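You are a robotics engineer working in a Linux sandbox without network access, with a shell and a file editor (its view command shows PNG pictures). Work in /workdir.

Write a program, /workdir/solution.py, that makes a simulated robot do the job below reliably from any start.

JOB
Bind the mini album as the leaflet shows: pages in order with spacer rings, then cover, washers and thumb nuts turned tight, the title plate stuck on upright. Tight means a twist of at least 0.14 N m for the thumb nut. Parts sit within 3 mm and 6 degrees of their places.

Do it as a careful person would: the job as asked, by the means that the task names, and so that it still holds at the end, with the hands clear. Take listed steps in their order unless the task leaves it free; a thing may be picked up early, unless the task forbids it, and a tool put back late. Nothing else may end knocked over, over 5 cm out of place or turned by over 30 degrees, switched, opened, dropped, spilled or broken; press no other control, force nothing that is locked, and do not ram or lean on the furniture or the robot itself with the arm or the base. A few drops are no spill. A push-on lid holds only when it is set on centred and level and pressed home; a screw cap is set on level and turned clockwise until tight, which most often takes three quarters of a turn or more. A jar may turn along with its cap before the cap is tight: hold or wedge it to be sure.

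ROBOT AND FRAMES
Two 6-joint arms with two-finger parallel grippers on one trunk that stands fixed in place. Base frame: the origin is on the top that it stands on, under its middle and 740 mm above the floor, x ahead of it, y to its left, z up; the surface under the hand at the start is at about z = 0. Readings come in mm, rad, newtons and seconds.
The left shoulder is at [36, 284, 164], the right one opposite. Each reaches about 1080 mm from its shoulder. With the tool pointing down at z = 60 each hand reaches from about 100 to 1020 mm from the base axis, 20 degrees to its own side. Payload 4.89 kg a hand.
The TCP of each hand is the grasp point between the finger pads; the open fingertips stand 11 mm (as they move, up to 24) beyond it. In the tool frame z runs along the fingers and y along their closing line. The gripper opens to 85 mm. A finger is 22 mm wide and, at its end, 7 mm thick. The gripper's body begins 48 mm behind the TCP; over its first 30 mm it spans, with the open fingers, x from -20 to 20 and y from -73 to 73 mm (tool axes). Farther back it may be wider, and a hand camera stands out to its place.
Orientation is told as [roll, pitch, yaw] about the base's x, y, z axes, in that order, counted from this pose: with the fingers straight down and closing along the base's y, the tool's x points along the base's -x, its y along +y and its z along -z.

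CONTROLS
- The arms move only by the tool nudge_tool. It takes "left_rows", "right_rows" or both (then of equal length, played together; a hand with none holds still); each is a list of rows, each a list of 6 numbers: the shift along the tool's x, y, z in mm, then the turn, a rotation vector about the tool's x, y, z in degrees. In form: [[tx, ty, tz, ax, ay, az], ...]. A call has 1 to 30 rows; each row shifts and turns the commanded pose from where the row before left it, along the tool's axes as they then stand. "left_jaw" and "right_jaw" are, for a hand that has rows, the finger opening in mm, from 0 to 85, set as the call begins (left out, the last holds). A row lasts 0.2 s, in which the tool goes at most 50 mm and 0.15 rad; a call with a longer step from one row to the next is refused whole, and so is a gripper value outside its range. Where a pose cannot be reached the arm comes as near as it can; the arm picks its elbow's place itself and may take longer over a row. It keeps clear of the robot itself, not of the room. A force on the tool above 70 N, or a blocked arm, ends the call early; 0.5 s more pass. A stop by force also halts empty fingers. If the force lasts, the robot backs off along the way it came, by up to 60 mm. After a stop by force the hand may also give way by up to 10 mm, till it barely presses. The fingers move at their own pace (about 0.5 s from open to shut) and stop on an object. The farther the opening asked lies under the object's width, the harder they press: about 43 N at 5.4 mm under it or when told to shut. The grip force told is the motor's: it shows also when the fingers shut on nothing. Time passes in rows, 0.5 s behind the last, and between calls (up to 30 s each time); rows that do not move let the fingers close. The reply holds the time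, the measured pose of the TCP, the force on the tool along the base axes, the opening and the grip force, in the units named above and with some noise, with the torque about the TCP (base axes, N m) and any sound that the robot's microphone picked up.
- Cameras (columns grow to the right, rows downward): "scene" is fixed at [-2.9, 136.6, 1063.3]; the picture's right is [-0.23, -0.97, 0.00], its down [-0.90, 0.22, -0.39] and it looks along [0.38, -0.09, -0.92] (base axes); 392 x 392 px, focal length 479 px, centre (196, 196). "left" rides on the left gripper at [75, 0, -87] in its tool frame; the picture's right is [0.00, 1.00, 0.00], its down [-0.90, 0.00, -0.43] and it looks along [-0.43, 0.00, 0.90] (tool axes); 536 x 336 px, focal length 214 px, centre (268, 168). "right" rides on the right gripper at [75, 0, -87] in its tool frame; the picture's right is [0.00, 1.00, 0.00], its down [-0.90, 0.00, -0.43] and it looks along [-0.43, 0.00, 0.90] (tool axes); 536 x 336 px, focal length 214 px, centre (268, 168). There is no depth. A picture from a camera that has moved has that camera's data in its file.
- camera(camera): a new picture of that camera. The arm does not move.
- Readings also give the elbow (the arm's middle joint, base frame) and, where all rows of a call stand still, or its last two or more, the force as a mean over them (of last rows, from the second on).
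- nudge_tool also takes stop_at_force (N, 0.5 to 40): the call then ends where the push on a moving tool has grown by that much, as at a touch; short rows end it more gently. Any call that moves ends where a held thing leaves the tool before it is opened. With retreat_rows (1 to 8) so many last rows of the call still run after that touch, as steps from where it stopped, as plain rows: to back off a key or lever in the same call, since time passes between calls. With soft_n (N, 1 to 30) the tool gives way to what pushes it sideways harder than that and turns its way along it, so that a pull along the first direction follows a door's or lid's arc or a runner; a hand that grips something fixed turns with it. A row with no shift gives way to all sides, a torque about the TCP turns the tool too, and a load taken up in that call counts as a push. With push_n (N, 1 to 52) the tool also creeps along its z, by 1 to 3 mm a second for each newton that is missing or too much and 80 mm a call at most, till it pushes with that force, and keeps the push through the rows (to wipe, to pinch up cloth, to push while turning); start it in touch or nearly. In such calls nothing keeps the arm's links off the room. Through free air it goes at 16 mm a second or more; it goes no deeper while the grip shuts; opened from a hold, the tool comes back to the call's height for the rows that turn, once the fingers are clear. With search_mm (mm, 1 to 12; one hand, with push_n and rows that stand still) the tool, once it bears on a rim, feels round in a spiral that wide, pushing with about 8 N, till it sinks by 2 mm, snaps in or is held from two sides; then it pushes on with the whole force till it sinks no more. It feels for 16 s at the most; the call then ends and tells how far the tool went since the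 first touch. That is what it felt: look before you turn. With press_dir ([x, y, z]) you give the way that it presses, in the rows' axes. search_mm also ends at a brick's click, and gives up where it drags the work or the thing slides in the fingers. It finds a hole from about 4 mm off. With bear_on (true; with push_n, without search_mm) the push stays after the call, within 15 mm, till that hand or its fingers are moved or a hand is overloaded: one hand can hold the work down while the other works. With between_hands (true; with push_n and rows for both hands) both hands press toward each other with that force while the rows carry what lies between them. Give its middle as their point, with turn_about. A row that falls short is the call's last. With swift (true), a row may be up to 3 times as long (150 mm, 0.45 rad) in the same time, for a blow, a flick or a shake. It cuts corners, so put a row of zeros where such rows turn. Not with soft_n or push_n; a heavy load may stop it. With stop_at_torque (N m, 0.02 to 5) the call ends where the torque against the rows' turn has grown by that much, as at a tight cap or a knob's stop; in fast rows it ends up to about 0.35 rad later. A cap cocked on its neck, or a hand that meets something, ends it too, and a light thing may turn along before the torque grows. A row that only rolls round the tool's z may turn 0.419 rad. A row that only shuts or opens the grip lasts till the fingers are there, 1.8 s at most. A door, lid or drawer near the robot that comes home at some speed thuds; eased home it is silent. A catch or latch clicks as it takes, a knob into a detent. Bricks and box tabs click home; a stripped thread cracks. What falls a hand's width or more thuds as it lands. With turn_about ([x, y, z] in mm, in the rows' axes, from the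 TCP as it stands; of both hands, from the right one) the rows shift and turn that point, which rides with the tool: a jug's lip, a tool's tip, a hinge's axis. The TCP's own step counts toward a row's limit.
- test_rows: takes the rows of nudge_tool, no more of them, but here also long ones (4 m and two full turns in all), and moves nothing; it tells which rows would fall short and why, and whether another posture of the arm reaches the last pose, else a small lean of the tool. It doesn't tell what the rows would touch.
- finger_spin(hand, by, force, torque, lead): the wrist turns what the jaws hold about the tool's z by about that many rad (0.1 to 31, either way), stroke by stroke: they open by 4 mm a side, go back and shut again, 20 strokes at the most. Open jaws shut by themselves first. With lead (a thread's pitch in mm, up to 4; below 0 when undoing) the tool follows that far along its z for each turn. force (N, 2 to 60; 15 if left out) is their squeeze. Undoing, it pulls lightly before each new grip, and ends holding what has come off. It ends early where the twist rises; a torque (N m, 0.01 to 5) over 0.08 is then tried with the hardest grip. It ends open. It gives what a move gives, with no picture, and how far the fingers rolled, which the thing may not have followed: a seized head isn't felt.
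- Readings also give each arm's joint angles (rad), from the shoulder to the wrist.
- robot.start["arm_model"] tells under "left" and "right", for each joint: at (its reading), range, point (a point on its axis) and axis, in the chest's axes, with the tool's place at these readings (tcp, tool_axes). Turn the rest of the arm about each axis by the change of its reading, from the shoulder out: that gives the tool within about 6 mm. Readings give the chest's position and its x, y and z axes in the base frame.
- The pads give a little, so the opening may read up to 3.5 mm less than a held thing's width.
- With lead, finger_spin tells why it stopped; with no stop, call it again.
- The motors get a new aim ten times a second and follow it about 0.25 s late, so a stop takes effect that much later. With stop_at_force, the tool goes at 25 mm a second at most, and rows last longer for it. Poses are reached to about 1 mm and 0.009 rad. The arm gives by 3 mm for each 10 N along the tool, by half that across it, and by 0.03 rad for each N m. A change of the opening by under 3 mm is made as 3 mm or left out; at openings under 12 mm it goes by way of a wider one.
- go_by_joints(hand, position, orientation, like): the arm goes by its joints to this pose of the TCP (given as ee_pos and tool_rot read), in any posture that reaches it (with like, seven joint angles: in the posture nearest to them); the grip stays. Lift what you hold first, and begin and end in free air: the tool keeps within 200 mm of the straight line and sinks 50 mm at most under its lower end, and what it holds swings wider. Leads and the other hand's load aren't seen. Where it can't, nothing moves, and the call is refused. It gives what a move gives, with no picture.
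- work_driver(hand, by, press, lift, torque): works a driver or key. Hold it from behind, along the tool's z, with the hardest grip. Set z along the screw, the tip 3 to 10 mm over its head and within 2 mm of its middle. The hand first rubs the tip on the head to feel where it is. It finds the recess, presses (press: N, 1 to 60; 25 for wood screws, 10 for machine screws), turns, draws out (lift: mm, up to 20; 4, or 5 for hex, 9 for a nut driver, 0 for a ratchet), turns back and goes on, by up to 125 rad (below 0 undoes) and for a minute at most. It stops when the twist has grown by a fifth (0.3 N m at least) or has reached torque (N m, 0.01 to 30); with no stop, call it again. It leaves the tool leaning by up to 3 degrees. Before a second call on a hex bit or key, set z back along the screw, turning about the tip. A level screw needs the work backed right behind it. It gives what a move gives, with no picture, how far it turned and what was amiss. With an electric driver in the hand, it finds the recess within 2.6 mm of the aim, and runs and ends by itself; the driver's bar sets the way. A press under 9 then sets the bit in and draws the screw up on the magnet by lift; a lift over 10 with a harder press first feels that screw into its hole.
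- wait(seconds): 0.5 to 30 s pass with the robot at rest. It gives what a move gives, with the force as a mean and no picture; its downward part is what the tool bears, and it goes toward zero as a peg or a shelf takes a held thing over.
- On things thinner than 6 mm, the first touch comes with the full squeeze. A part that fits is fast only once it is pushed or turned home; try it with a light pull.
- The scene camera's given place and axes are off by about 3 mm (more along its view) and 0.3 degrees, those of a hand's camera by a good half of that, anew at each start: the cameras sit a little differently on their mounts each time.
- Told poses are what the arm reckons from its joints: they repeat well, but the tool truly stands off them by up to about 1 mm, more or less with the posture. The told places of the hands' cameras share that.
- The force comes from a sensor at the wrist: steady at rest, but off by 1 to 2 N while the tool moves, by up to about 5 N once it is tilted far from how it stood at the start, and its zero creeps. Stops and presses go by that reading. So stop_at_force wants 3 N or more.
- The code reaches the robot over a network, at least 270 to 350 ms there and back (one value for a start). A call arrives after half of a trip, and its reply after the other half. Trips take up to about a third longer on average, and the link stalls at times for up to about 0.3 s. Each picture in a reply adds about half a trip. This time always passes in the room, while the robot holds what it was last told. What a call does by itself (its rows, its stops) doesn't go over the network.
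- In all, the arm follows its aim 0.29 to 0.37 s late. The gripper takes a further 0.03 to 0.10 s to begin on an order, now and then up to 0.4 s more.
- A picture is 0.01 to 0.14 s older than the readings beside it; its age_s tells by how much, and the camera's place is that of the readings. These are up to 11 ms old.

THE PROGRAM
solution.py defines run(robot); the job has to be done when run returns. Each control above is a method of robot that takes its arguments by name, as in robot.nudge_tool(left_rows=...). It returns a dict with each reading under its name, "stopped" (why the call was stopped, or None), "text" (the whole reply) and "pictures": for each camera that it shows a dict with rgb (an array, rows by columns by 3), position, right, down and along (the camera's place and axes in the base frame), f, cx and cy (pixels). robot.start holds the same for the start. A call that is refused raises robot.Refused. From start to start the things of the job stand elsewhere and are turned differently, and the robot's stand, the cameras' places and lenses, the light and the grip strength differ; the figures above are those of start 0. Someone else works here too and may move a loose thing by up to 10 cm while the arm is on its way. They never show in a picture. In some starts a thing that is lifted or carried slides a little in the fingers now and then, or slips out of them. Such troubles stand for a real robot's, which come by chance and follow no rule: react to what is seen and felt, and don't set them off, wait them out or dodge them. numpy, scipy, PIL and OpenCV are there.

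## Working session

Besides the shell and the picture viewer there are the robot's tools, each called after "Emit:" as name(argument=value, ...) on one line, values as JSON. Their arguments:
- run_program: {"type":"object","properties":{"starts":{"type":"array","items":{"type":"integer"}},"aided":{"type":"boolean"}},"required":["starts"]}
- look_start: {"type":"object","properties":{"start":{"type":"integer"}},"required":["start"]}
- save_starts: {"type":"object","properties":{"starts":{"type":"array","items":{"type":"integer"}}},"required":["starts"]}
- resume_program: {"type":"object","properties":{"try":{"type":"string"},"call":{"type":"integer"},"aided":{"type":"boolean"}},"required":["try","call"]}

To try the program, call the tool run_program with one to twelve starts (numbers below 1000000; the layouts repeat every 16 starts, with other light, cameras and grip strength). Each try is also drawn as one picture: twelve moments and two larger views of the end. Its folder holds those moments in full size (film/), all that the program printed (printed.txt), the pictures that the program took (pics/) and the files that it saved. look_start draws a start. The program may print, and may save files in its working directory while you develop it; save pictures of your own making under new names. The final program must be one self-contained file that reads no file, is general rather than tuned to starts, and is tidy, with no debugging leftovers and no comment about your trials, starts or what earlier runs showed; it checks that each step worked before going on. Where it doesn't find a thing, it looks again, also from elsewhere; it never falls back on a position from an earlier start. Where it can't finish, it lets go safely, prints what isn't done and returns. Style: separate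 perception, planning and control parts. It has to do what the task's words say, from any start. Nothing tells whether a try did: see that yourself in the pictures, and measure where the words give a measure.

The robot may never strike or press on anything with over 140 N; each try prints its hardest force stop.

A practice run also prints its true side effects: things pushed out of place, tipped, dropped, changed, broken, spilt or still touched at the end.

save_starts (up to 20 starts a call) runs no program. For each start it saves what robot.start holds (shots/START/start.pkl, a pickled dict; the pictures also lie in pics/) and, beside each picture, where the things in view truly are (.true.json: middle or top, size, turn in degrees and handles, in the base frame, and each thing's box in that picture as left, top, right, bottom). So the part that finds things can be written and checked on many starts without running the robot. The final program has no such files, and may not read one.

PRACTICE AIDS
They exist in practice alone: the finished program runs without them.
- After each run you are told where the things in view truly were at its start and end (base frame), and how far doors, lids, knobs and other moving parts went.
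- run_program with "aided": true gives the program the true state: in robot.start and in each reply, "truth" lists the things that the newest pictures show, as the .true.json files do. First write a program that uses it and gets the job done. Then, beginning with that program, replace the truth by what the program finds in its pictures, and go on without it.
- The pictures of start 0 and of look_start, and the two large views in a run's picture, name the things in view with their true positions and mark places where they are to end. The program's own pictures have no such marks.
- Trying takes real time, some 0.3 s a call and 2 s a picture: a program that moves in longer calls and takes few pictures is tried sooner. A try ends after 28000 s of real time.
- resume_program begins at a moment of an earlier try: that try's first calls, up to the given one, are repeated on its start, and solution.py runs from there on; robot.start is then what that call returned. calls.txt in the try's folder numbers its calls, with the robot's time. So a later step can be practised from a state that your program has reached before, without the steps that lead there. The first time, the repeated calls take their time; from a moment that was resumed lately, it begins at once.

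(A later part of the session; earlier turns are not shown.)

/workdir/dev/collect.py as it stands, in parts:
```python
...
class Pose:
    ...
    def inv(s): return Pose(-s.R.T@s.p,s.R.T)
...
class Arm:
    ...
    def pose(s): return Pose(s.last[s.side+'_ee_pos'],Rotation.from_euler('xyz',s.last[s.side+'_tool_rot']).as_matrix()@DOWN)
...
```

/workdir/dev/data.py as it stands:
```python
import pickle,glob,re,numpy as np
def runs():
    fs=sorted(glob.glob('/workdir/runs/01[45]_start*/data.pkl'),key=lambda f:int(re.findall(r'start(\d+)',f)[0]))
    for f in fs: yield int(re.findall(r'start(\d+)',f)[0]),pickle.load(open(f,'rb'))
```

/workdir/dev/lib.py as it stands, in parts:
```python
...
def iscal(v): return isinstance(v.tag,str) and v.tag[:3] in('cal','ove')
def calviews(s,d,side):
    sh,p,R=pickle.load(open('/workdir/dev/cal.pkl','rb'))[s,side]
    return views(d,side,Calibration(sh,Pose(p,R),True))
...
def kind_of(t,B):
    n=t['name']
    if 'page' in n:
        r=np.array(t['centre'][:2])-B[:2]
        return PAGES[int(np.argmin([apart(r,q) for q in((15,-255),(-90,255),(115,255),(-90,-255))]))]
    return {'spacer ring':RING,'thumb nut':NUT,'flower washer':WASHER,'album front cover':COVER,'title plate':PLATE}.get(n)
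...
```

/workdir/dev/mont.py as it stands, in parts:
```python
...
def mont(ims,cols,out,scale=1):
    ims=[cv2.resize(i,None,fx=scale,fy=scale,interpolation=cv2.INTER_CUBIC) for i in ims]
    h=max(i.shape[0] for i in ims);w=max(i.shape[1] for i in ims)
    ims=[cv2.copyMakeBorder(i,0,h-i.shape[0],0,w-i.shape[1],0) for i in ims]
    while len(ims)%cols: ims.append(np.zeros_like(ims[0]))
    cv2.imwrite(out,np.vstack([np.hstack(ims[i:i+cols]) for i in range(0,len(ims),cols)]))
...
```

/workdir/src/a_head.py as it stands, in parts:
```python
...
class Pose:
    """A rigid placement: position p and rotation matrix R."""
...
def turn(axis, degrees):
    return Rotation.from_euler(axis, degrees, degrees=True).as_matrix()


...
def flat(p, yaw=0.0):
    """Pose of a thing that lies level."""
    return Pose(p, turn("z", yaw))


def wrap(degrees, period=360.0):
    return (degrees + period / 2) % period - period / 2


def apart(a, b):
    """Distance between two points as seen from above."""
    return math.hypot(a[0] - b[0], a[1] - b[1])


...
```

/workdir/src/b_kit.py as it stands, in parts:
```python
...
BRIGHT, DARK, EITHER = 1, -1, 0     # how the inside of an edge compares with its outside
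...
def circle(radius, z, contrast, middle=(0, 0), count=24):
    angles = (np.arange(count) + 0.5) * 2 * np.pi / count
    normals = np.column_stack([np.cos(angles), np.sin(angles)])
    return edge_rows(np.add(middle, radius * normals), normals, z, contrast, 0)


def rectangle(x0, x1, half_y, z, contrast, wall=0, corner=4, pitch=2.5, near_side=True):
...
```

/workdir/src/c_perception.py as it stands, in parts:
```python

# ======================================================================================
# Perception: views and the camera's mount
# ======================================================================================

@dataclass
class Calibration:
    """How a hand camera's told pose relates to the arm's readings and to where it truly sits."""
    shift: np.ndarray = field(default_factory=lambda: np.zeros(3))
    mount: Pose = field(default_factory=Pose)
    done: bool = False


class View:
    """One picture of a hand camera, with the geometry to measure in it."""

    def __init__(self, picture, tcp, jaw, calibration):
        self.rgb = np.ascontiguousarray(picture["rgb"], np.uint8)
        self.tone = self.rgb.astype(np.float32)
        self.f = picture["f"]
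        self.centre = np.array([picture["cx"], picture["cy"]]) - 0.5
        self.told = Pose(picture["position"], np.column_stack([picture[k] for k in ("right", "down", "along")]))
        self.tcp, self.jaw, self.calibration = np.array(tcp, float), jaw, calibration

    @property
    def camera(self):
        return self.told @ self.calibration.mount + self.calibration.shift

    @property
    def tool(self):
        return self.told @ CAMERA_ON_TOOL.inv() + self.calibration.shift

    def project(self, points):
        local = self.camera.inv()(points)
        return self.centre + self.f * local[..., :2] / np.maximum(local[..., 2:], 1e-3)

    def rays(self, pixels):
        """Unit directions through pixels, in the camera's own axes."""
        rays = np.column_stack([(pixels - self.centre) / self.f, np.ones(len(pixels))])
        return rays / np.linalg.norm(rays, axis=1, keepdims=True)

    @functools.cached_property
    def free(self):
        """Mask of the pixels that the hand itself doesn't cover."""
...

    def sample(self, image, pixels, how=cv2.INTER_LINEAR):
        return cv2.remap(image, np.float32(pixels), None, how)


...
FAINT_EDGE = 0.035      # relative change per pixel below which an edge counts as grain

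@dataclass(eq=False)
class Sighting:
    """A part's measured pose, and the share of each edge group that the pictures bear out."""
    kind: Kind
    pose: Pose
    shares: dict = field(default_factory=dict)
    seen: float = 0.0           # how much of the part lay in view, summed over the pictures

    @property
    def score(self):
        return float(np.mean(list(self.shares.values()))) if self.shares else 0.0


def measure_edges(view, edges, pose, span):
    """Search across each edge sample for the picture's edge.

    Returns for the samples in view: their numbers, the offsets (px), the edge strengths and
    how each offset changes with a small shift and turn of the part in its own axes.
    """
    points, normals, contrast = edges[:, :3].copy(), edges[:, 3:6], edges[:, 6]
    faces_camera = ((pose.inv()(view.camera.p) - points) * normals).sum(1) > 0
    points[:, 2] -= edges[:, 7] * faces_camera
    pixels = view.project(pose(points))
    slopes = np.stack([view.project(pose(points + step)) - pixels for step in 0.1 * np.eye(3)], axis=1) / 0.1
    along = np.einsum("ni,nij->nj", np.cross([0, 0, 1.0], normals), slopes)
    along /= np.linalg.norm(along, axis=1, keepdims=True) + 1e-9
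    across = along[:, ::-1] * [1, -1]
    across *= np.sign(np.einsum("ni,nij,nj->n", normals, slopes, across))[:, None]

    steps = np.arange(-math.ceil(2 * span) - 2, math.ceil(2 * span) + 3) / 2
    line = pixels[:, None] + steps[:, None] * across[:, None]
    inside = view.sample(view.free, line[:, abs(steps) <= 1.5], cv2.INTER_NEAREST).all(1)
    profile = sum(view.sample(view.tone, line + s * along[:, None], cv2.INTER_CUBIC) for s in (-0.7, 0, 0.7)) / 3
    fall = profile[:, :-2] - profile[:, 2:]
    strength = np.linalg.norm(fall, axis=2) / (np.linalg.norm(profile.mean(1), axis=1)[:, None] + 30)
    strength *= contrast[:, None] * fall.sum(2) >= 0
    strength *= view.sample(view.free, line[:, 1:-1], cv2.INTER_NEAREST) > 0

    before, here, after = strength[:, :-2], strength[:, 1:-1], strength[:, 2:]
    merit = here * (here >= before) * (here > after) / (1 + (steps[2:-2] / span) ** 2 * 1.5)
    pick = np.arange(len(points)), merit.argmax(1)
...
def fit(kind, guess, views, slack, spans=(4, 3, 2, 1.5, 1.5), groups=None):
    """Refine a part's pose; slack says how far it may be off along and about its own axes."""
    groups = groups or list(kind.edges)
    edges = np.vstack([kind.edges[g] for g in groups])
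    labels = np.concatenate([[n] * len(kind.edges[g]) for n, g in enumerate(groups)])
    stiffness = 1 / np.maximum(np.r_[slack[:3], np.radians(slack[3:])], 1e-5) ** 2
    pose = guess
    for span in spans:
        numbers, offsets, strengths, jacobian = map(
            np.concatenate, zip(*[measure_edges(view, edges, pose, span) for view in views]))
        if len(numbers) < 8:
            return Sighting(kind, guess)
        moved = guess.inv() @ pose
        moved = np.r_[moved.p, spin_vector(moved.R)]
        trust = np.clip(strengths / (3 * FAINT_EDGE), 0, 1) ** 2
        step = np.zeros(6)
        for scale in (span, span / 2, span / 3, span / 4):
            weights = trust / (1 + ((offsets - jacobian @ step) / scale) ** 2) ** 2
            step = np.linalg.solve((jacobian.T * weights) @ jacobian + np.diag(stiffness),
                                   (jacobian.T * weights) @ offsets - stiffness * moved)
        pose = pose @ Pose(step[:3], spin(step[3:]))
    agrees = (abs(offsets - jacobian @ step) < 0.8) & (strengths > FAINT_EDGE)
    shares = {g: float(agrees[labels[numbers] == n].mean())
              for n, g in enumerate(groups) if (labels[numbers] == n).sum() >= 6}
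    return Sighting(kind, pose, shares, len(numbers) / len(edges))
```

View /workdir/view/a.png

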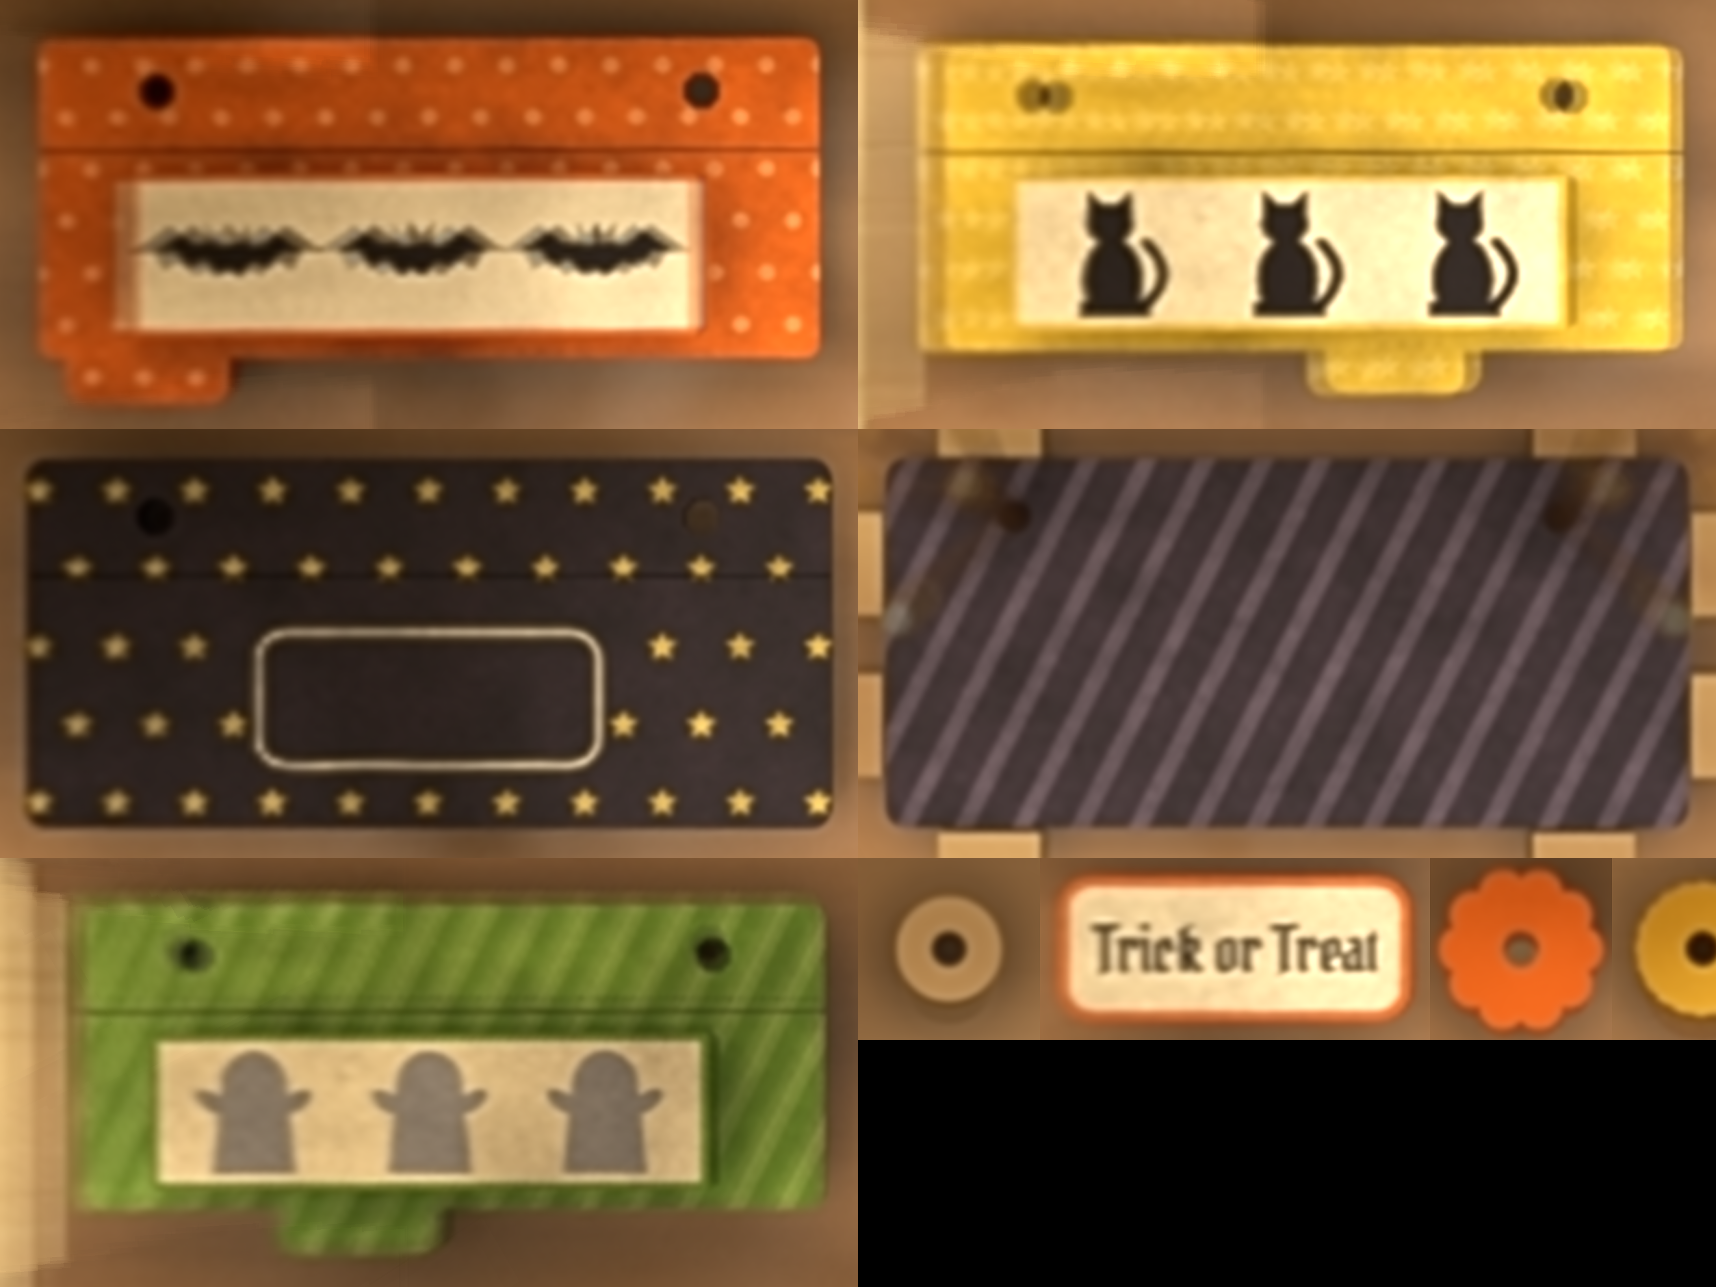

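```bash
cd /workdir; python3 - <<'E'
s=open('src/b_kit.py').read()
a=s.index('@dataclass(eq=False)\nclass Kind')
s=s[:a]+'''@dataclass(eq=False)
class Kind:
    """A kind of part: how it looks, how it is taken and where it sits in the album."""
    name: str
    size: tuple                 # extent along x, along y, height
    edges: dict                 # groups of edge samples
    colour: str = ""
    is_round: bool = False
    waviness: float = 0.0       # how far its real edges stray from the samples
    grip_x: float = 0.0         # where the fingers take it, and how wide it is there
    grip_width: float = 0.0
    grip_tips: float = 0.0      # height of the fingertips over its underside
    squeeze: float = 8.0        # how far under its width the jaw is set
    seat_x: float = 0.0         # its origin's distance ahead of the posts when it is bound
    rise: float = 0.0           # how much it adds to the stack


POST_Y = 42.0
HOLE_RADIUS = 2.65


def page(colour):
    edges = {"photo": rectangle(-17.0, 5.0, 41.6, 11, BRIGHT, corner=2, pitch=2),
             "outline": rectangle(-22, 27.1, 60, 3, EITHER, wall=3, near_side=False),
             "holes": np.vstack([circle(HOLE_RADIUS, 3, DARK, (19, y), 12) for y in (-POST_Y, POST_Y)])}
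    return Kind(colour + " page", (56, 120, 11), edges, colour,
                grip_x=-6.0, grip_width=24, grip_tips=4.8, seat_x=-19.0, rise=2.9)


def disc(name, width, height, rim, grip_tips, **more):
    edges = {"rim": circle(rim, height, EITHER, count=32), "hole": circle(HOLE_RADIUS, height, DARK, count=12)}
    return Kind(name, (width, width, height), edges, is_round=True,
                grip_width=width, grip_tips=grip_tips, rise=height, **more)


PAGES = [page(colour) for colour in ("orange", "green", "yellow", "purple")]
RING = disc("spacer ring", 16, 8, 8.05, 2.0)
NUT = disc("thumb nut", 20, 12, 10.25, 3.0)
WASHER = disc("washer", 24, 3, 11.8, -1.0, colour="orange", waviness=0.7)
FRAME_X = -8.5
COVER = Kind("cover", (57, 124, 3.5),
             {"frame": np.vstack([rectangle(FRAME_X - 10.2 - d, FRAME_X + 10.2 + d, 26.1 + d, 3.5, contrast, pitch=2)
                                  for d, contrast in ((0.7, BRIGHT), (-0.7, DARK))]),
              "outline": rectangle(-28.5, 28.5, 62, 3.5, DARK, wall=3.5)},
             "dark", grip_width=57, grip_tips=-3, squeeze=3, seat_x=-19.5, rise=3.5)
PLATE = Kind("title plate", (22, 54, 6), {"label": rectangle(-9.6, 9.6, 25.5, 6, BRIGHT, pitch=1.5)},
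             "cream", grip_width=22, grip_tips=1.5, squeeze=0.9, seat_x=COVER.seat_x + FRAME_X, rise=6)
BACK = Kind("back cover", (57, 124, 3.7), {"outline": rectangle(-28.5, 28.5, 62, 3.7, DARK, wall=2, pitch=1.5)},
            "dark", seat_x=-19.5, rise=3.7)
BOARD = Kind("board", (330, 660, 8), {"outline": rectangle(-165, 165, 330, 8, DARK, wall=8, corner=15, pitch=8)})
LOOSE_KINDS = PAGES + [COVER, PLATE, WASHER, NUT, RING]

BACK_ON_BOARD = Pose((15.5, 0, 8))
PEDESTAL = 8.0                      # height of the blocks that the flat parts are laid out on
LEAFLET_FOOT, LEAFLET_HALF_WIDTH = 165.0, 210.0     # in the board's frame
LEAFLET_RUN, LEAFLET_HEIGHT = 193.0, 265.0
'''
open('src/b_kit.py','w').write(s)
s=open('src/c_perception.py').read()
s=s.replace("agrees = (abs(offsets - jacobian @ step) < 0.8) & (strengths > FAINT_EDGE)","""tolerance = 0.8 + kind.waviness * np.linalg.norm(jacobian[:, :2], axis=1)
    agrees = (abs(offsets - jacobian @ step) < tolerance) & (strengths > FAINT_EDGE)""")
s=s.replace('''    def sample(self, image''','''    def shows(self, point):
        column, row = self.project(point).round().astype(int)
        return 0 <= row < self.free.shape[0] and 0 <= column < self.free.shape[1] and self.free[row, column] > 0

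    def on_plane(self, pixels, z):
        """Where the rays through pixels meet a level plane."""
        camera = self.camera
        rays = self.rays(np.asarray(pixels, float)) @ camera.R.T
        return camera.p + rays * ((z - camera.p[2]) / np.minimum(rays[:, 2], -1e-3))[:, None]

    @functools.cached_property
    def colours(self):
        """Number of the nearest entry of COLOURS for each pixel."""
        red, green, blue = np.moveaxis(np.log(cv2.GaussianBlur(self.tone, None, 0.8) + 12), 2, 0)
        gaps = np.array([(red - green - a) ** 2 + (green - blue - b) ** 2 for a, b in COLOURS.values()])
        is_dim = green < np.median(green[self.free > 0]) - 0.1
        gaps[list(COLOURS).index("dark")] += ~is_dim
        gaps[list(COLOURS).index("cream")] += is_dim
        return gaps.argmin(0)

    def sample(self, image''')
s=s.replace('''@dataclass
class Calibration''','''COLOURS = {"wood": (0.25, 0.40), "orange": (0.72, 0.94), "green": (-0.14, 0.85), "yellow": (0.21, 0.99),
           "purple": (0.44, -0.52), "dark": (0.18, 0.04), "cream": (0.11, 0.25)}     # log(R/G), log(G/B)


@dataclass
class Calibration''')
s+='''

# ======================================================================================
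# Perception: finding things
# ======================================================================================

def colour_blobs(view, kind, top):
    """Places and headings of patches that have a kind's colour and about its size at a height."""
    mask = np.uint8((view.colours == list(COLOURS).index(kind.colour)) & (view.free > 0))
    if kind is PLATE:
        mask = cv2.morphologyEx(mask, cv2.MORPH_CLOSE, np.ones((3, 3), np.uint8))
    for contour in cv2.findContours(mask, cv2.RETR_LIST, cv2.CHAIN_APPROX_SIMPLE)[0]:
        if cv2.contourArea(cv2.convexHull(contour)) < 30:
            continue
        (x, y), (a, b), angle = cv2.minAreaRect(np.float32(view.on_plane(contour[:, 0], top)[:, :2]))
        if 0.65 < min(a, b) / kind.size[0] < 1.3 and 0.75 < max(a, b) / kind.size[1] < 1.2:
            yield np.array([x, y, top]), 0.0 if kind.is_round else wrap(angle + (90 if a > b else 0), 180)


def dark_holes(view, middle, half, top):
    """Places in a level square where a small dark spot lies in a wood or brass coloured face."""
    axis = np.arange(-half, half, 1.0)
    camera = view.camera.inv()
    lens = np.array([[view.f, 0, view.centre[0]], [0, view.f, view.centre[1]], [0, 0, 1]])
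    corner = np.array([middle[0] - half, middle[1] - half, top])
    warp = lens @ np.column_stack([camera.R[:, 0], camera.R[:, 1], camera(corner)])

    def plan(image, how):
        return cv2.warpPerspective(image, warp, (len(axis),) * 2, flags=how | cv2.WARP_INVERSE_MAP)

    light = cv2.GaussianBlur(np.log(np.maximum(plan(view.tone[..., :2].mean(2), cv2.INTER_CUBIC), 0) + 12), None, 0.9)
    usable = np.isin(view.colours, [list(COLOURS).index(c) for c in ("green", "purple")], invert=True)
    usable = cv2.erode(plan(np.uint8(usable & (view.free > 0)), cv2.INTER_NEAREST), np.ones((11, 11), np.uint8))
    around = [np.roll(light, (round(5.2 * math.sin(a)), round(5.2 * math.cos(a))), (0, 1))
              for a in np.arange(8) * np.pi / 4]
    depth = (np.min(around, axis=0) - light) * usable
    rows, columns = np.nonzero((depth > 0.09) & (depth == cv2.dilate(depth, np.ones((9, 9), np.uint8))))
    points = corner + np.column_stack([columns, rows, 0 * rows])
    slant = np.linalg.norm((points - view.camera.p)[:, :2], axis=1) / (view.camera.p[2] - top)
    return points[slant < 1.6]


def best_views(views, point, count=5):
    """The views that show a point from nearest by."""
    return sorted((v for v in views if v.shows(point)), key=lambda v: np.linalg.norm(v.camera.p - point))[:count]


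def find_board(views):
    """The board's pose, found from the back cover that is fixed on it; None if it isn't seen."""
    guesses = [flat(p - (0, 0, BACK.size[2]), yaw) @ BACK_ON_BOARD.inv()
               for view in views for p, yaw in colour_blobs(view, BACK, BOARD.size[2] + BACK.size[2])]
    fits = [fit(BOARD, guess, views, (10, 10, 1, 0, 0, 3), spans=(9, 6, 4, 2, 1.5)) for guess in guesses]
    best = max(fits, key=lambda s: s.score * min(s.seen, 0.4), default=None)
    return best.pose if best and best.score > 0.6 and best.seen > 0.25 else None


def surface_height(board, point):
    """Height of the board or of the table under a point."""
    x, y, _ = board.inv()(point)
    return board.p[2] + BOARD.size[2] * (abs(x) < BOARD.size[0] / 2 and abs(y) < BOARD.size[1] / 2)


def behind_leaflet(board, view, point):
    """Whether the leaflet, with its drawings of the parts, is what a view shows at a point."""
    eye, far = board.inv()([view.camera.p, point])
    ahead = [(p[0] - LEAFLET_FOOT) * LEAFLET_HEIGHT - p[2] * LEAFLET_RUN for p in (eye, far)]
    if ahead[0] >= 0 or ahead[1] <= 0:
        return False
    return abs((eye + (far - eye) * ahead[0] / (ahead[0] - ahead[1]))[1]) < LEAFLET_HALF_WIDTH + 3


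def is_upright(plate, views):
    """Whether the title reads upright in the plate's frame: its tall letters leave the top band lighter."""
    grid = np.stack(np.meshgrid(np.arange(-7, 7.1, 0.5), np.arange(-21, 21.1, 0.5), [PLATE.size[2]], indexing="ij"), -1)
    light = sum(view.sample(view.tone, view.project(plate(grid[:, :, 0]))).mean((1, 2)) for view in views)
    return light[17:22].mean() > light[7:12].mean()


def fit_flat_part(kind, place, yaw, floor, views):
    """Best fit of a part that lies on the floor or on a pedestal, either way round."""
    yaws = [yaw] if kind.is_round or kind is PLATE else [yaw, yaw + 180]
    slack = (6, 6, 4, 0, 0, 0 if kind.is_round else 8)
    best = max((fit(kind, flat((*place[:2], floor + lift), a), views, slack, spans=(6, 4, 3, 2, 1.5, 1.5))
                for lift in (PEDESTAL, 0) for a in yaws), key=lambda s: s.score)
    if kind is PLATE and not is_upright(best.pose, views):
        best.pose = best.pose @ flat((0, 0, 0), 180)
    return best


def fit_disc(place, floor, views):
    """Best fit of a ring or a nut whose hole is seen at a place; it may lean on something."""
    best = max((fit(kind, flat((*place[:2], floor)), views, (3, 3, 3, 0, 0, 0)) for kind in (RING, NUT)),
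               key=lambda s: s.score)
    if best.score < 0.85 and len(views) > 1:
        for kind, heading in itertools.product((RING, NUT), range(0, 360, 90)):
            top = flat((*place[:2], floor + kind.size[2] + 3), heading) @ Pose(R=turn("y", 35))
            leaning = fit(kind, top @ Pose((0, 0, -kind.size[2])), views, (6, 6, 6, 25, 25, 0))
            if leaning.pose.tilt > 12 and leaning.score > best.score + 0.05:
                best = leaning
    return best


def covers(sighting, point, margin=0.0):
    """Whether a point lies over a part's footprint."""
    x, y, _ = sighting.pose.inv()((*point[:2], sighting.pose.p[2]))
    size = sighting.kind.size
    if sighting.kind.is_round:
        return math.hypot(x, y) < size[0] / 2 + margin
    return abs(x) < size[0] / 2 + margin and abs(y) < size[1] / 2 + margin


def is_sure(sighting):
    return (sighting.score > 0.7 and sighting.seen > 0.6 and len(sighting.shares) == len(sighting.kind.edges)
            and min(sighting.shares.values()) > 0.45)


def find_parts(views, board, kinds, middle, half, known=()):
    """All loose parts of some kinds in a square around a point, apart from the known things."""
    found = []

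    def is_new(point):
        return (max(abs(point[:2] - middle[:2])) < half
                and not any(covers(s, point, 2) for s in [*known, *found]))

    def visible(point):
        return best_views([v for v in views if not behind_leaflet(board, v, point)], point)

    top = board.p[2] + BOARD.size[2]
    for kind in (k for k in LOOSE_KINDS if k in kinds and k.colour):
        for view in views:
            for place, yaw in colour_blobs(view, kind, top + PEDESTAL / 2 + kind.rise):
                if is_new(place) and not behind_leaflet(board, view, place) and visible(place):
                    sighting = fit_flat_part(kind, place, yaw, surface_height(board, place), visible(place))
                    found += [sighting] * is_sure(sighting)
    if RING in kinds or NUT in kinds:
        holes = []
        for view in views:
            for point in dark_holes(view, middle, half + 10, top + 6):
                place = view.on_plane([view.project(point)], surface_height(board, point) + 9)[0]
                if is_new(place) and not behind_leaflet(board, view, place):
                    holes.append((np.linalg.norm(view.camera.p - place), place))
        tried = []
        for _, place in sorted(holes, key=lambda hole: hole[0]):
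            witnesses = sum(apart(place, other) < 6 for _, other in holes)
            if is_new(place) and all(apart(place, p) > 4 for p in tried) and 0 < len(visible(place)) <= 3 * witnesses:
                tried.append(place)
                sighting = fit_disc(place, surface_height(board, place), visible(place))
                found += [sighting] * is_sure(sighting)
    return found
'''
open('src/c_perception.py','w').write(s)
E
cat > dev/ev_survey.py <<'E'
exec(open('dev/lib.py').read())
from collections import Counter
from multiprocessing import Pool
cv2.setNumThreads(1)
def one(a):
    s,d=a;out=[]
    raw=views(d,'left');b0=find_board(raw[:1])
    V=[v for v in calviews(s,d,'left') if iscal(v)];t=time.time()
    b=fit(BOARD,b0,V,(10,10,1,0,0,3)).pose
    F=find_parts(V,b,LOOSE_KINDS,b.p,450,[Sighting(BACK,b@BACK_ON_BOARD)]);t=time.time()-t
    T={(x['name'],tuple(x['centre'])):x for v in V for x in v.truth if kind_of(x,d['B'])}
    out.append(f"{s} board {b0.p-d['B']} {b0.yaw:.2f} {b.p-d['B']} {t:.1f}s rings {sum(f.kind is RING for f in F)} nuts {sum(f.kind is NUT for f in F)} all {len(F)} minscore {min(f.score for f in F):.2f}")
    used=set()
    for x in T.values():
        k=kind_of(x,d['B']);m=[f for f in F if f.kind is k and apart(f.pose((0,0,k.size[2]/2)),x['centre'])<3]
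        if not m: out.append(f"   MISS {k.name} {x['centre']} {x['tilt']}");continue
        used.add(id(m[0]));f=m[0]
        if x['tilt'] or f.pose.tilt>1 or abs(f.pose.yaw)>2 or abs(f.pose((0,0,k.size[2]/2))[2]-x['centre'][2])>2 or f.score<0.8: out.append(f"   {k.name} {x['centre']} tilt {x['tilt']} got {f.pose((0,0,k.size[2]/2))} tilt {f.pose.tilt:.0f} yaw {f.pose.yaw:.0f} {f.score:.2f}")
    for f in F:
        if id(f) not in used: out.append(f"   EXTRA {f.kind.name} {f.pose.p} tilt {f.pose.tilt:.0f} {f.score:.2f} seen {f.seen:.1f}")
    return '\n'.join(out)
with Pool(2) as p:
    for r in p.imap(one,runs()): print(r)
E
python3 dev/ev_survey.py
```

```text
1 board [  0.24  -0.76 -13.04] -0.04 [-0.58 -0.64 -9.42] 16.5s rings 27 nuts 3 all 38 minscore 0.70
   EXTRA thumb nut [311.87 166.78   7.6 ] tilt 0 1.00 seen 5.0
   EXTRA thumb nut [487.95 163.81   7.13] tilt 0 1.00 seen 4.9
   EXTRA spacer ring [112.22 272.11   2.22] tilt 53 0.74 seen 3.0
   EXTRA spacer ring [ 423.49 -289.12    4.83] tilt 42 0.70 seen 5.0
   EXTRA spacer ring [102.42 354.75  -7.82] tilt 43 0.73 seen 3.0
   EXTRA thumb nut [121.05 359.43  -4.99] tilt 48 0.76 seen 3.0
   EXTRA spacer ring [124.51 370.08  -4.07] tilt 47 0.75 seen 3.0
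   EXTRA spacer ring [ 84.83 340.76  -2.02] tilt 53 0.74 seen 3.0
   EXTRA spacer ring [133.64 383.52  -3.32] tilt 50 0.75 seen 3.0
   EXTRA spacer ring [137.13 391.28  -3.32] tilt 51 0.75 seen 3.0
   EXTRA spacer ring [ 63.65 339.76  -5.58] tilt 49 0.74 seen 3.0
   EXTRA spacer ring [ 334.97 -316.29   -0.81] tilt 0 0.74 seen 3.0
   EXTRA spacer ring [140.49 402.42  -2.76] tilt 54 0.73 seen 3.0
   EXTRA spacer ring [ 102.07 -357.22   -0.62] tilt 27 0.71 seen 2.0
   EXTRA spacer ring [  97.13 -346.32   -2.42] tilt 44 0.74 seen 2.0
   EXTRA spacer ring [ 365.51 -349.88   13.31] tilt 51 0.72 seen 3.2
   EXTRA spacer ring [286.88 500.51  -1.83] tilt 68 0.75 seen 3.0
   EXTRA spacer ring [ 26.38 464.26  -1.3 ] tilt 0 0.71 seen 2.0
   EXTRA spacer ring [  75.01 -342.45   -6.21] tilt 47 0.74 seen 2.0
   EXTRA spacer ring [ -2.94 431.42  -1.28] tilt 0 0.79 seen 2.0
   EXTRA spacer ring [ 729.02 -358.75   -3.32] tilt 39 0.74 seen 2.6
   EXTRA spacer ring [ 48.57 516.41   2.1 ] tilt 73 0.71 seen 2.0
2 board [-1.08 -2.34 -8.63] 0.05 [-1.33 -0.71 -9.38] 11.1s rings 13 nuts 3 all 24 minscore 0.70
   EXTRA thumb nut [396.32 122.56   7.19] tilt 0 0.99 seen 5.0
   EXTRA spacer ring [  83.88 -343.45   -3.81] tilt 40 0.71 seen 2.0
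   EXTRA thumb nut [111.22 380.03  11.29] tilt 40 0.71 seen 3.0
   EXTRA spacer ring [ 115.33 -357.25   -0.37] tilt 48 0.70 seen 1.7
   EXTRA spacer ring [-38.95 441.16  -0.52] tilt 0 0.74 seen 2.0
   EXTRA spacer ring [-69.48 401.69 -15.54] tilt 37 0.74 seen 2.0
   EXTRA spacer ring [-47.83 409.89   0.11] tilt 38 0.70 seen 2.0
3 board [-0.78 -0.32 -8.95] 0.02 [ 0.41 -0.62 -9.12] 11.0s rings 8 nuts 2 all 18 minscore 0.86
   EXTRA thumb nut [443.99 114.01   7.35] tilt 0 1.00 seen 4.8
   EXTRA thumb nut [ 148.56 -112.36    7.65] tilt 0 0.98 seen 4.7
5 board [ -0.9   -1.11 -12.33] -0.03 [-0.05 -0.3  -9.28] 10.3s rings 10 nuts 2 all 20 minscore 0.72
   spacer ring [132.0, 219.0, 8.0] tilt 34 got [132.55 219.43   6.84] tilt 34 yaw -180 0.90
   title plate [320.0, 340.0, 19.0] tilt 0 got [320.06 338.74  19.55] tilt 0 yaw 0 0.75
   EXTRA thumb nut [399.05  54.99   8.01] tilt 0 0.99 seen 4.6
   EXTRA spacer ring [ 91.88 342.24  -0.28] tilt 54 0.72 seen 3.0
   EXTRA spacer ring [-44.52 407.12  -1.61] tilt 39 0.74 seen 2.0
6 board [ -1.58   1.2  -11.92] -0.06 [-0.44 -0.15 -9.89] 13.5s rings 11 nuts 3 all 22 minscore 0.70
   spacer ring [183.0, 81.0, 8.0] tilt 40 got [182.93  80.52   6.85] tilt 40 yaw -178 0.85
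   EXTRA spacer ring [ 86.08 341.98  -3.11] tilt 47 0.71 seen 3.0
   EXTRA spacer ring [122.05 368.84  -5.25] tilt 44 0.72 seen 3.0
   EXTRA spacer ring [129.73 378.55  -4.62] tilt 45 0.74 seen 3.0
   EXTRA thumb nut [  91.79 -391.19   -2.89] tilt 0 0.70 seen 2.0
7 board [ 0.83  1.18 -8.55] 0.01 [ 0.21  0.02 -9.64] 14.3s rings 8 nuts 4 all 19 minscore 0.70
   MISS spacer ring [198.0, -89.0, 12.0] 0
   yellow page [470.0, 240.0, 21.0] tilt 0 got [471.65 240.52  21.28] tilt 0 yaw -0 0.76
   cover [471.0, -270.0, 18.0] tilt 0 got [ 470.77 -270.24   16.61] tilt 0 yaw -0 0.70
   MISS title plate [370.0, 240.0, 19.0] 0
   EXTRA thumb nut [470.61 -74.86   7.18] tilt 0 0.85 seen 4.7
   EXTRA thumb nut [482.59  70.26   7.07] tilt 0 0.88 seen 5.0
   EXTRA thumb nut [-0.45  6.48 -2.28] tilt 0 0.74 seen 1.0
   EXTRA spacer ring [-65.67  10.74  -1.37] tilt 0 0.74 seen 1.0
   EXTRA thumb nut [ 73.49 404.71   2.46] tilt 56 0.70 seen 2.0
9 board [-1.84 -0.58 -8.79] 0.03 [ 0.37 -0.56 -8.95] 19.3s rings 14 nuts 2 all 24 minscore 0.70
   MISS spacer ring [131.0, 28.0, 8.0] 90
   EXTRA spacer ring [  95.59 -386.59    6.03] tilt 35 0.70 seen 2.0
   EXTRA spacer ring [ 85.62 341.01  -2.21] tilt 48 0.74 seen 3.0
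   EXTRA spacer ring [ 98.45 345.58  -1.51] tilt 48 0.72 seen 3.0
   EXTRA spacer ring [133.95 382.73  -2.36] tilt 52 0.74 seen 2.9
   EXTRA spacer ring [ 108.34 -354.24   -3.09] tilt 46 0.74 seen 2.0
   EXTRA spacer ring [  96.27 -350.86   -0.85] tilt 0 0.71 seen 2.0
   EXTRA spacer ring [-80.32 452.21  -9.81] tilt 33 0.75 seen 2.0
10 board [-2.31 -0.38 -6.76] 0.13 [ 0.97  0.01 -9.1 ] 14.8s rings 17 nuts 3 all 28 minscore 0.71
   EXTRA spacer ring [106.93 356.49  -7.23] tilt 44 0.72 seen 3.0
   EXTRA spacer ring [122.51 365.89  -3.57] tilt 47 0.72 seen 3.0
   EXTRA spacer ring [ 89.01 341.88  -2.24] tilt 50 0.74 seen 3.0
   EXTRA spacer ring [134.94 384.47  -3.52] tilt 49 0.75 seen 3.0
   EXTRA spacer ring [137.44 389.56  -3.3 ] tilt 50 0.74 seen 3.0
   EXTRA thumb nut [ 369.01 -320.3    12.46] tilt 53 0.71 seen 3.6
   EXTRA spacer ring [ 97.14 390.02   4.65] tilt 44 0.72 seen 3.0
   EXTRA spacer ring [ 109.11 -351.73   -2.14] tilt 44 0.73 seen 2.0
   EXTRA spacer ring [  6.34 429.26   0.2 ] tilt 37 0.72 seen 2.0
   EXTRA spacer ring [-18.25 440.4    3.34] tilt 36 0.71 seen 2.0
11 board [  1.28  -2.46 -10.12] -0.25 [-0.66  0.18 -9.52] 18.3s rings 10 nuts 2 all 18 minscore 0.70
   green page [215.0, 290.0, 21.0] tilt 0 got [215.71 290.58  21.69] tilt 0 yaw -0 0.80
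   yellow page [420.0, 290.0, 21.0] tilt 0 got [420.58 290.45  21.33] tilt 0 yaw -0 0.77
   MISS cover [421.0, -220.0, 18.0] 0
   MISS title plate [320.0, 290.0, 19.0] 0
   spacer ring [146.0, 193.0, 12.0] tilt 0 got [145.92 193.24  11.6 ] tilt 0 yaw -0 0.77
   EXTRA spacer ring [ 394.51 -218.69   13.02] tilt 41 0.70 seen 5.0
   EXTRA thumb nut [139.49 102.65   7.05] tilt 0 0.78 seen 4.8
   EXTRA spacer ring [ 395.9  -239.2    10.72] tilt 17 0.71 seen 5.0
12 board [  2.15  -1.38 -11.77] 0.09 [-0.17 -0.17 -9.99] 15.3s rings 16 nuts 3 all 26 minscore 0.71
   MISS title plate [320.0, 340.0, 19.0] 0
   EXTRA spacer ring [49.02 -8.11  0.9 ] tilt 47 0.73 seen 2.0
   EXTRA spacer ring [  93.04 -354.94    2.31] tilt 28 0.73 seen 1.8
   EXTRA spacer ring [  79.91 -340.24   -3.34] tilt 47 0.71 seen 2.0
   EXTRA thumb nut [ 47.58 461.23  -1.81] tilt 0 0.72 seen 2.0
   EXTRA spacer ring [ 18.99 447.62   3.99] tilt 49 0.71 seen 2.0
   EXTRA spacer ring [ 57.13 470.45  -0.64] tilt 0 0.74 seen 2.0
   EXTRA spacer ring [ 36.72 457.41   1.48] tilt 33 0.73 seen 2.0
   EXTRA spacer ring [  57.43 -337.51   -3.07] tilt 53 0.71 seen 2.0
   EXTRA spacer ring [-83.32 479.65   1.95] tilt 32 0.71 seen 2.0
13 board [ 1.44 -2.47 -5.26] 0.05 [-0.29 -0.82 -8.96] 10.7s rings 13 nuts 3 all 24 minscore 0.70
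   yellow page [470.0, 240.0, 21.0] tilt 0 got [470.86 239.62  21.31] tilt 0 yaw -0 0.80
   title plate [370.0, 240.0, 19.0] tilt 0 got [369.77 238.33  19.79] tilt 0 yaw 0 0.72
   EXTRA spacer ring [  93.98 -380.06    3.07] tilt 17 0.70 seen 2.0
   EXTRA spacer ring [ 322.09 -415.17    8.12] tilt 57 0.70 seen 3.0
   EXTRA spacer ring [-3.36  3.33 -0.47] tilt 0 0.77 seen 1.0
   EXTRA spacer ring [117.34 358.25  -1.6 ] tilt 41 0.75 seen 2.0
   EXTRA spacer ring [130.23 373.75  -1.34] tilt 43 0.75 seen 2.0
   EXTRA thumb nut [ 84.61 399.75   2.18] tilt 45 0.80 seen 2.0
14 board [ -0.17   3.04 -10.79] -0.20 [-0.14  0.35 -9.74] 14.8s rings 10 nuts 2 all 20 minscore 0.77
   title plate [320.0, 340.0, 19.0] tilt 0 got [319.97 338.87  19.06] tilt 0 yaw -0 0.79
   EXTRA spacer ring [61.98 -6.92  4.65] tilt 53 0.77 seen 2.0
   EXTRA spacer ring [ 287.42 -321.01   -5.04] tilt 21 0.78 seen 3.0
15 board [-0.39 -3.16 -9.86] 0.24 [-0.32 -0.   -8.88] 11.6s rings 9 nuts 2 all 19 minscore 0.75
   spacer ring [185.0, 276.0, 8.0] tilt 47 got [184.96 276.06   8.47] tilt 48 yaw -179 0.77
   spacer ring [117.0, 181.0, 4.0] tilt 0 got [116.91 181.47   3.51] tilt 0 yaw 0 0.80
   EXTRA thumb nut [425.07 162.36   7.68] tilt 0 1.00 seen 5.0
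   EXTRA thumb nut [ 633.26 -166.66   -0.6 ] tilt 0 0.97 seen 2.0
   EXTRA spacer ring [134.1  384.9   -2.59] tilt 49 0.75 seen 3.0
18 board [-1.48 -2.49 -9.66] 0.18 [ 0.04 -0.04 -8.97] 19.4s rings 28 nuts 5 all 41 minscore 0.70
   EXTRA spacer ring [ 66.49 155.73  -0.25] tilt 0 0.71 seen 3.0
   EXTRA spacer ring [62.91 -3.31  6.41] tilt 52 0.71 seen 2.0
   EXTRA spacer ring [102.   355.27  -8.34] tilt 45 0.76 seen 3.0
   EXTRA spacer ring [122.84 367.35  -3.23] tilt 50 0.71 seen 4.0
   EXTRA spacer ring [ 91.52 342.75  -1.38] tilt 52 0.76 seen 3.0
   EXTRA spacer ring [133.56 384.03  -3.34] tilt 54 0.72 seen 4.0
   EXTRA spacer ring [ 369.17 -287.68    2.74] tilt 41 0.73 seen 5.0
   EXTRA thumb nut [ 289.94 -313.34   -2.58] tilt 0 0.72 seen 3.0
   EXTRA spacer ring [ 265.4  -321.02    3.42] tilt 52 0.72 seen 3.0
   EXTRA spacer ring [101.24 383.16   7.03] tilt 33 0.74 seen 3.0
   EXTRA thumb nut [ 46.36 460.02  -2.32] tilt 0 0.71 seen 2.0
   EXTRA spacer ring [ 682.89 -224.73   -3.61] tilt 35 0.76 seen 2.0
   EXTRA thumb nut [  4.09 441.6   -2.01] tilt 0 0.71 seen 2.0
   EXTRA spacer ring [  83.42 -344.98   -6.89] tilt 45 0.75 seen 2.0
   EXTRA spacer ring [-32.26 424.23   0.3 ] tilt 0 0.70 seen 2.0
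   EXTRA spacer ring [-66.28 402.36 -15.68] tilt 38 0.75 seen 2.0
   EXTRA spacer ring [-47.05 403.41  -0.63] tilt 38 0.76 seen 2.0
   EXTRA spacer ring [  40.65 -341.77   -4.66] tilt 56 0.75 seen 2.0
   EXTRA spacer ring [-55.38 401.06  -6.89] tilt 38 0.73 seen 2.0
   EXTRA spacer ring [-43.8  408.62   0.74] tilt 38 0.75 seen 2.0
   EXTRA spacer ring [ 679.36 -322.24   -2.19] tilt 38 0.73 seen 2.0
   EXTRA spacer ring [-47.71 473.42   2.84] tilt 52 0.78 seen 2.0
   EXTRA spacer ring [ 678.94 -343.61   -1.78] tilt 39 0.74 seen 2.0
```

```bash
cd /workdir; cat > /tmp/v.py <<'E'
exec(open('dev/lib.py').read())
ims=[]
for s,d in runs():
    c={9:(131,28,8),6:(183,81,8),15:(185,276,8),7:(198,-89,12)}.get(s)
    if not c: continue
    n=0
    for side in('left','right'):
      for v in sorted(calviews(s,d,side),key=lambda v:np.linalg.norm(v.camera.p-c)):
        if v.shows(c) and n<(20 if s==9 else 10):
            u=v.project(c);r=np.linalg.norm(v.project(np.add(c,v.camera.R[:,0]*20))-u)
            g=np.stack(np.meshgrid(np.linspace(-r,r,150),np.linspace(-r,r,150)),-1)+u
            im=v.sample(v.rgb,g,cv2.INTER_CUBIC)[...,::-1].copy();dd=v.camera.p-c
            cv2.putText(im,'%d %d %d'%tuple(dd),(2,12),0,0.4,(255,255,255));ims.append(im);n+=1
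    while len(ims)%10: ims.append(np.zeros((150,150,3),np.uint8))
mont(ims,10,'view/a.png')
E
python3 /tmp/v.py
```

```text
(no output)
```

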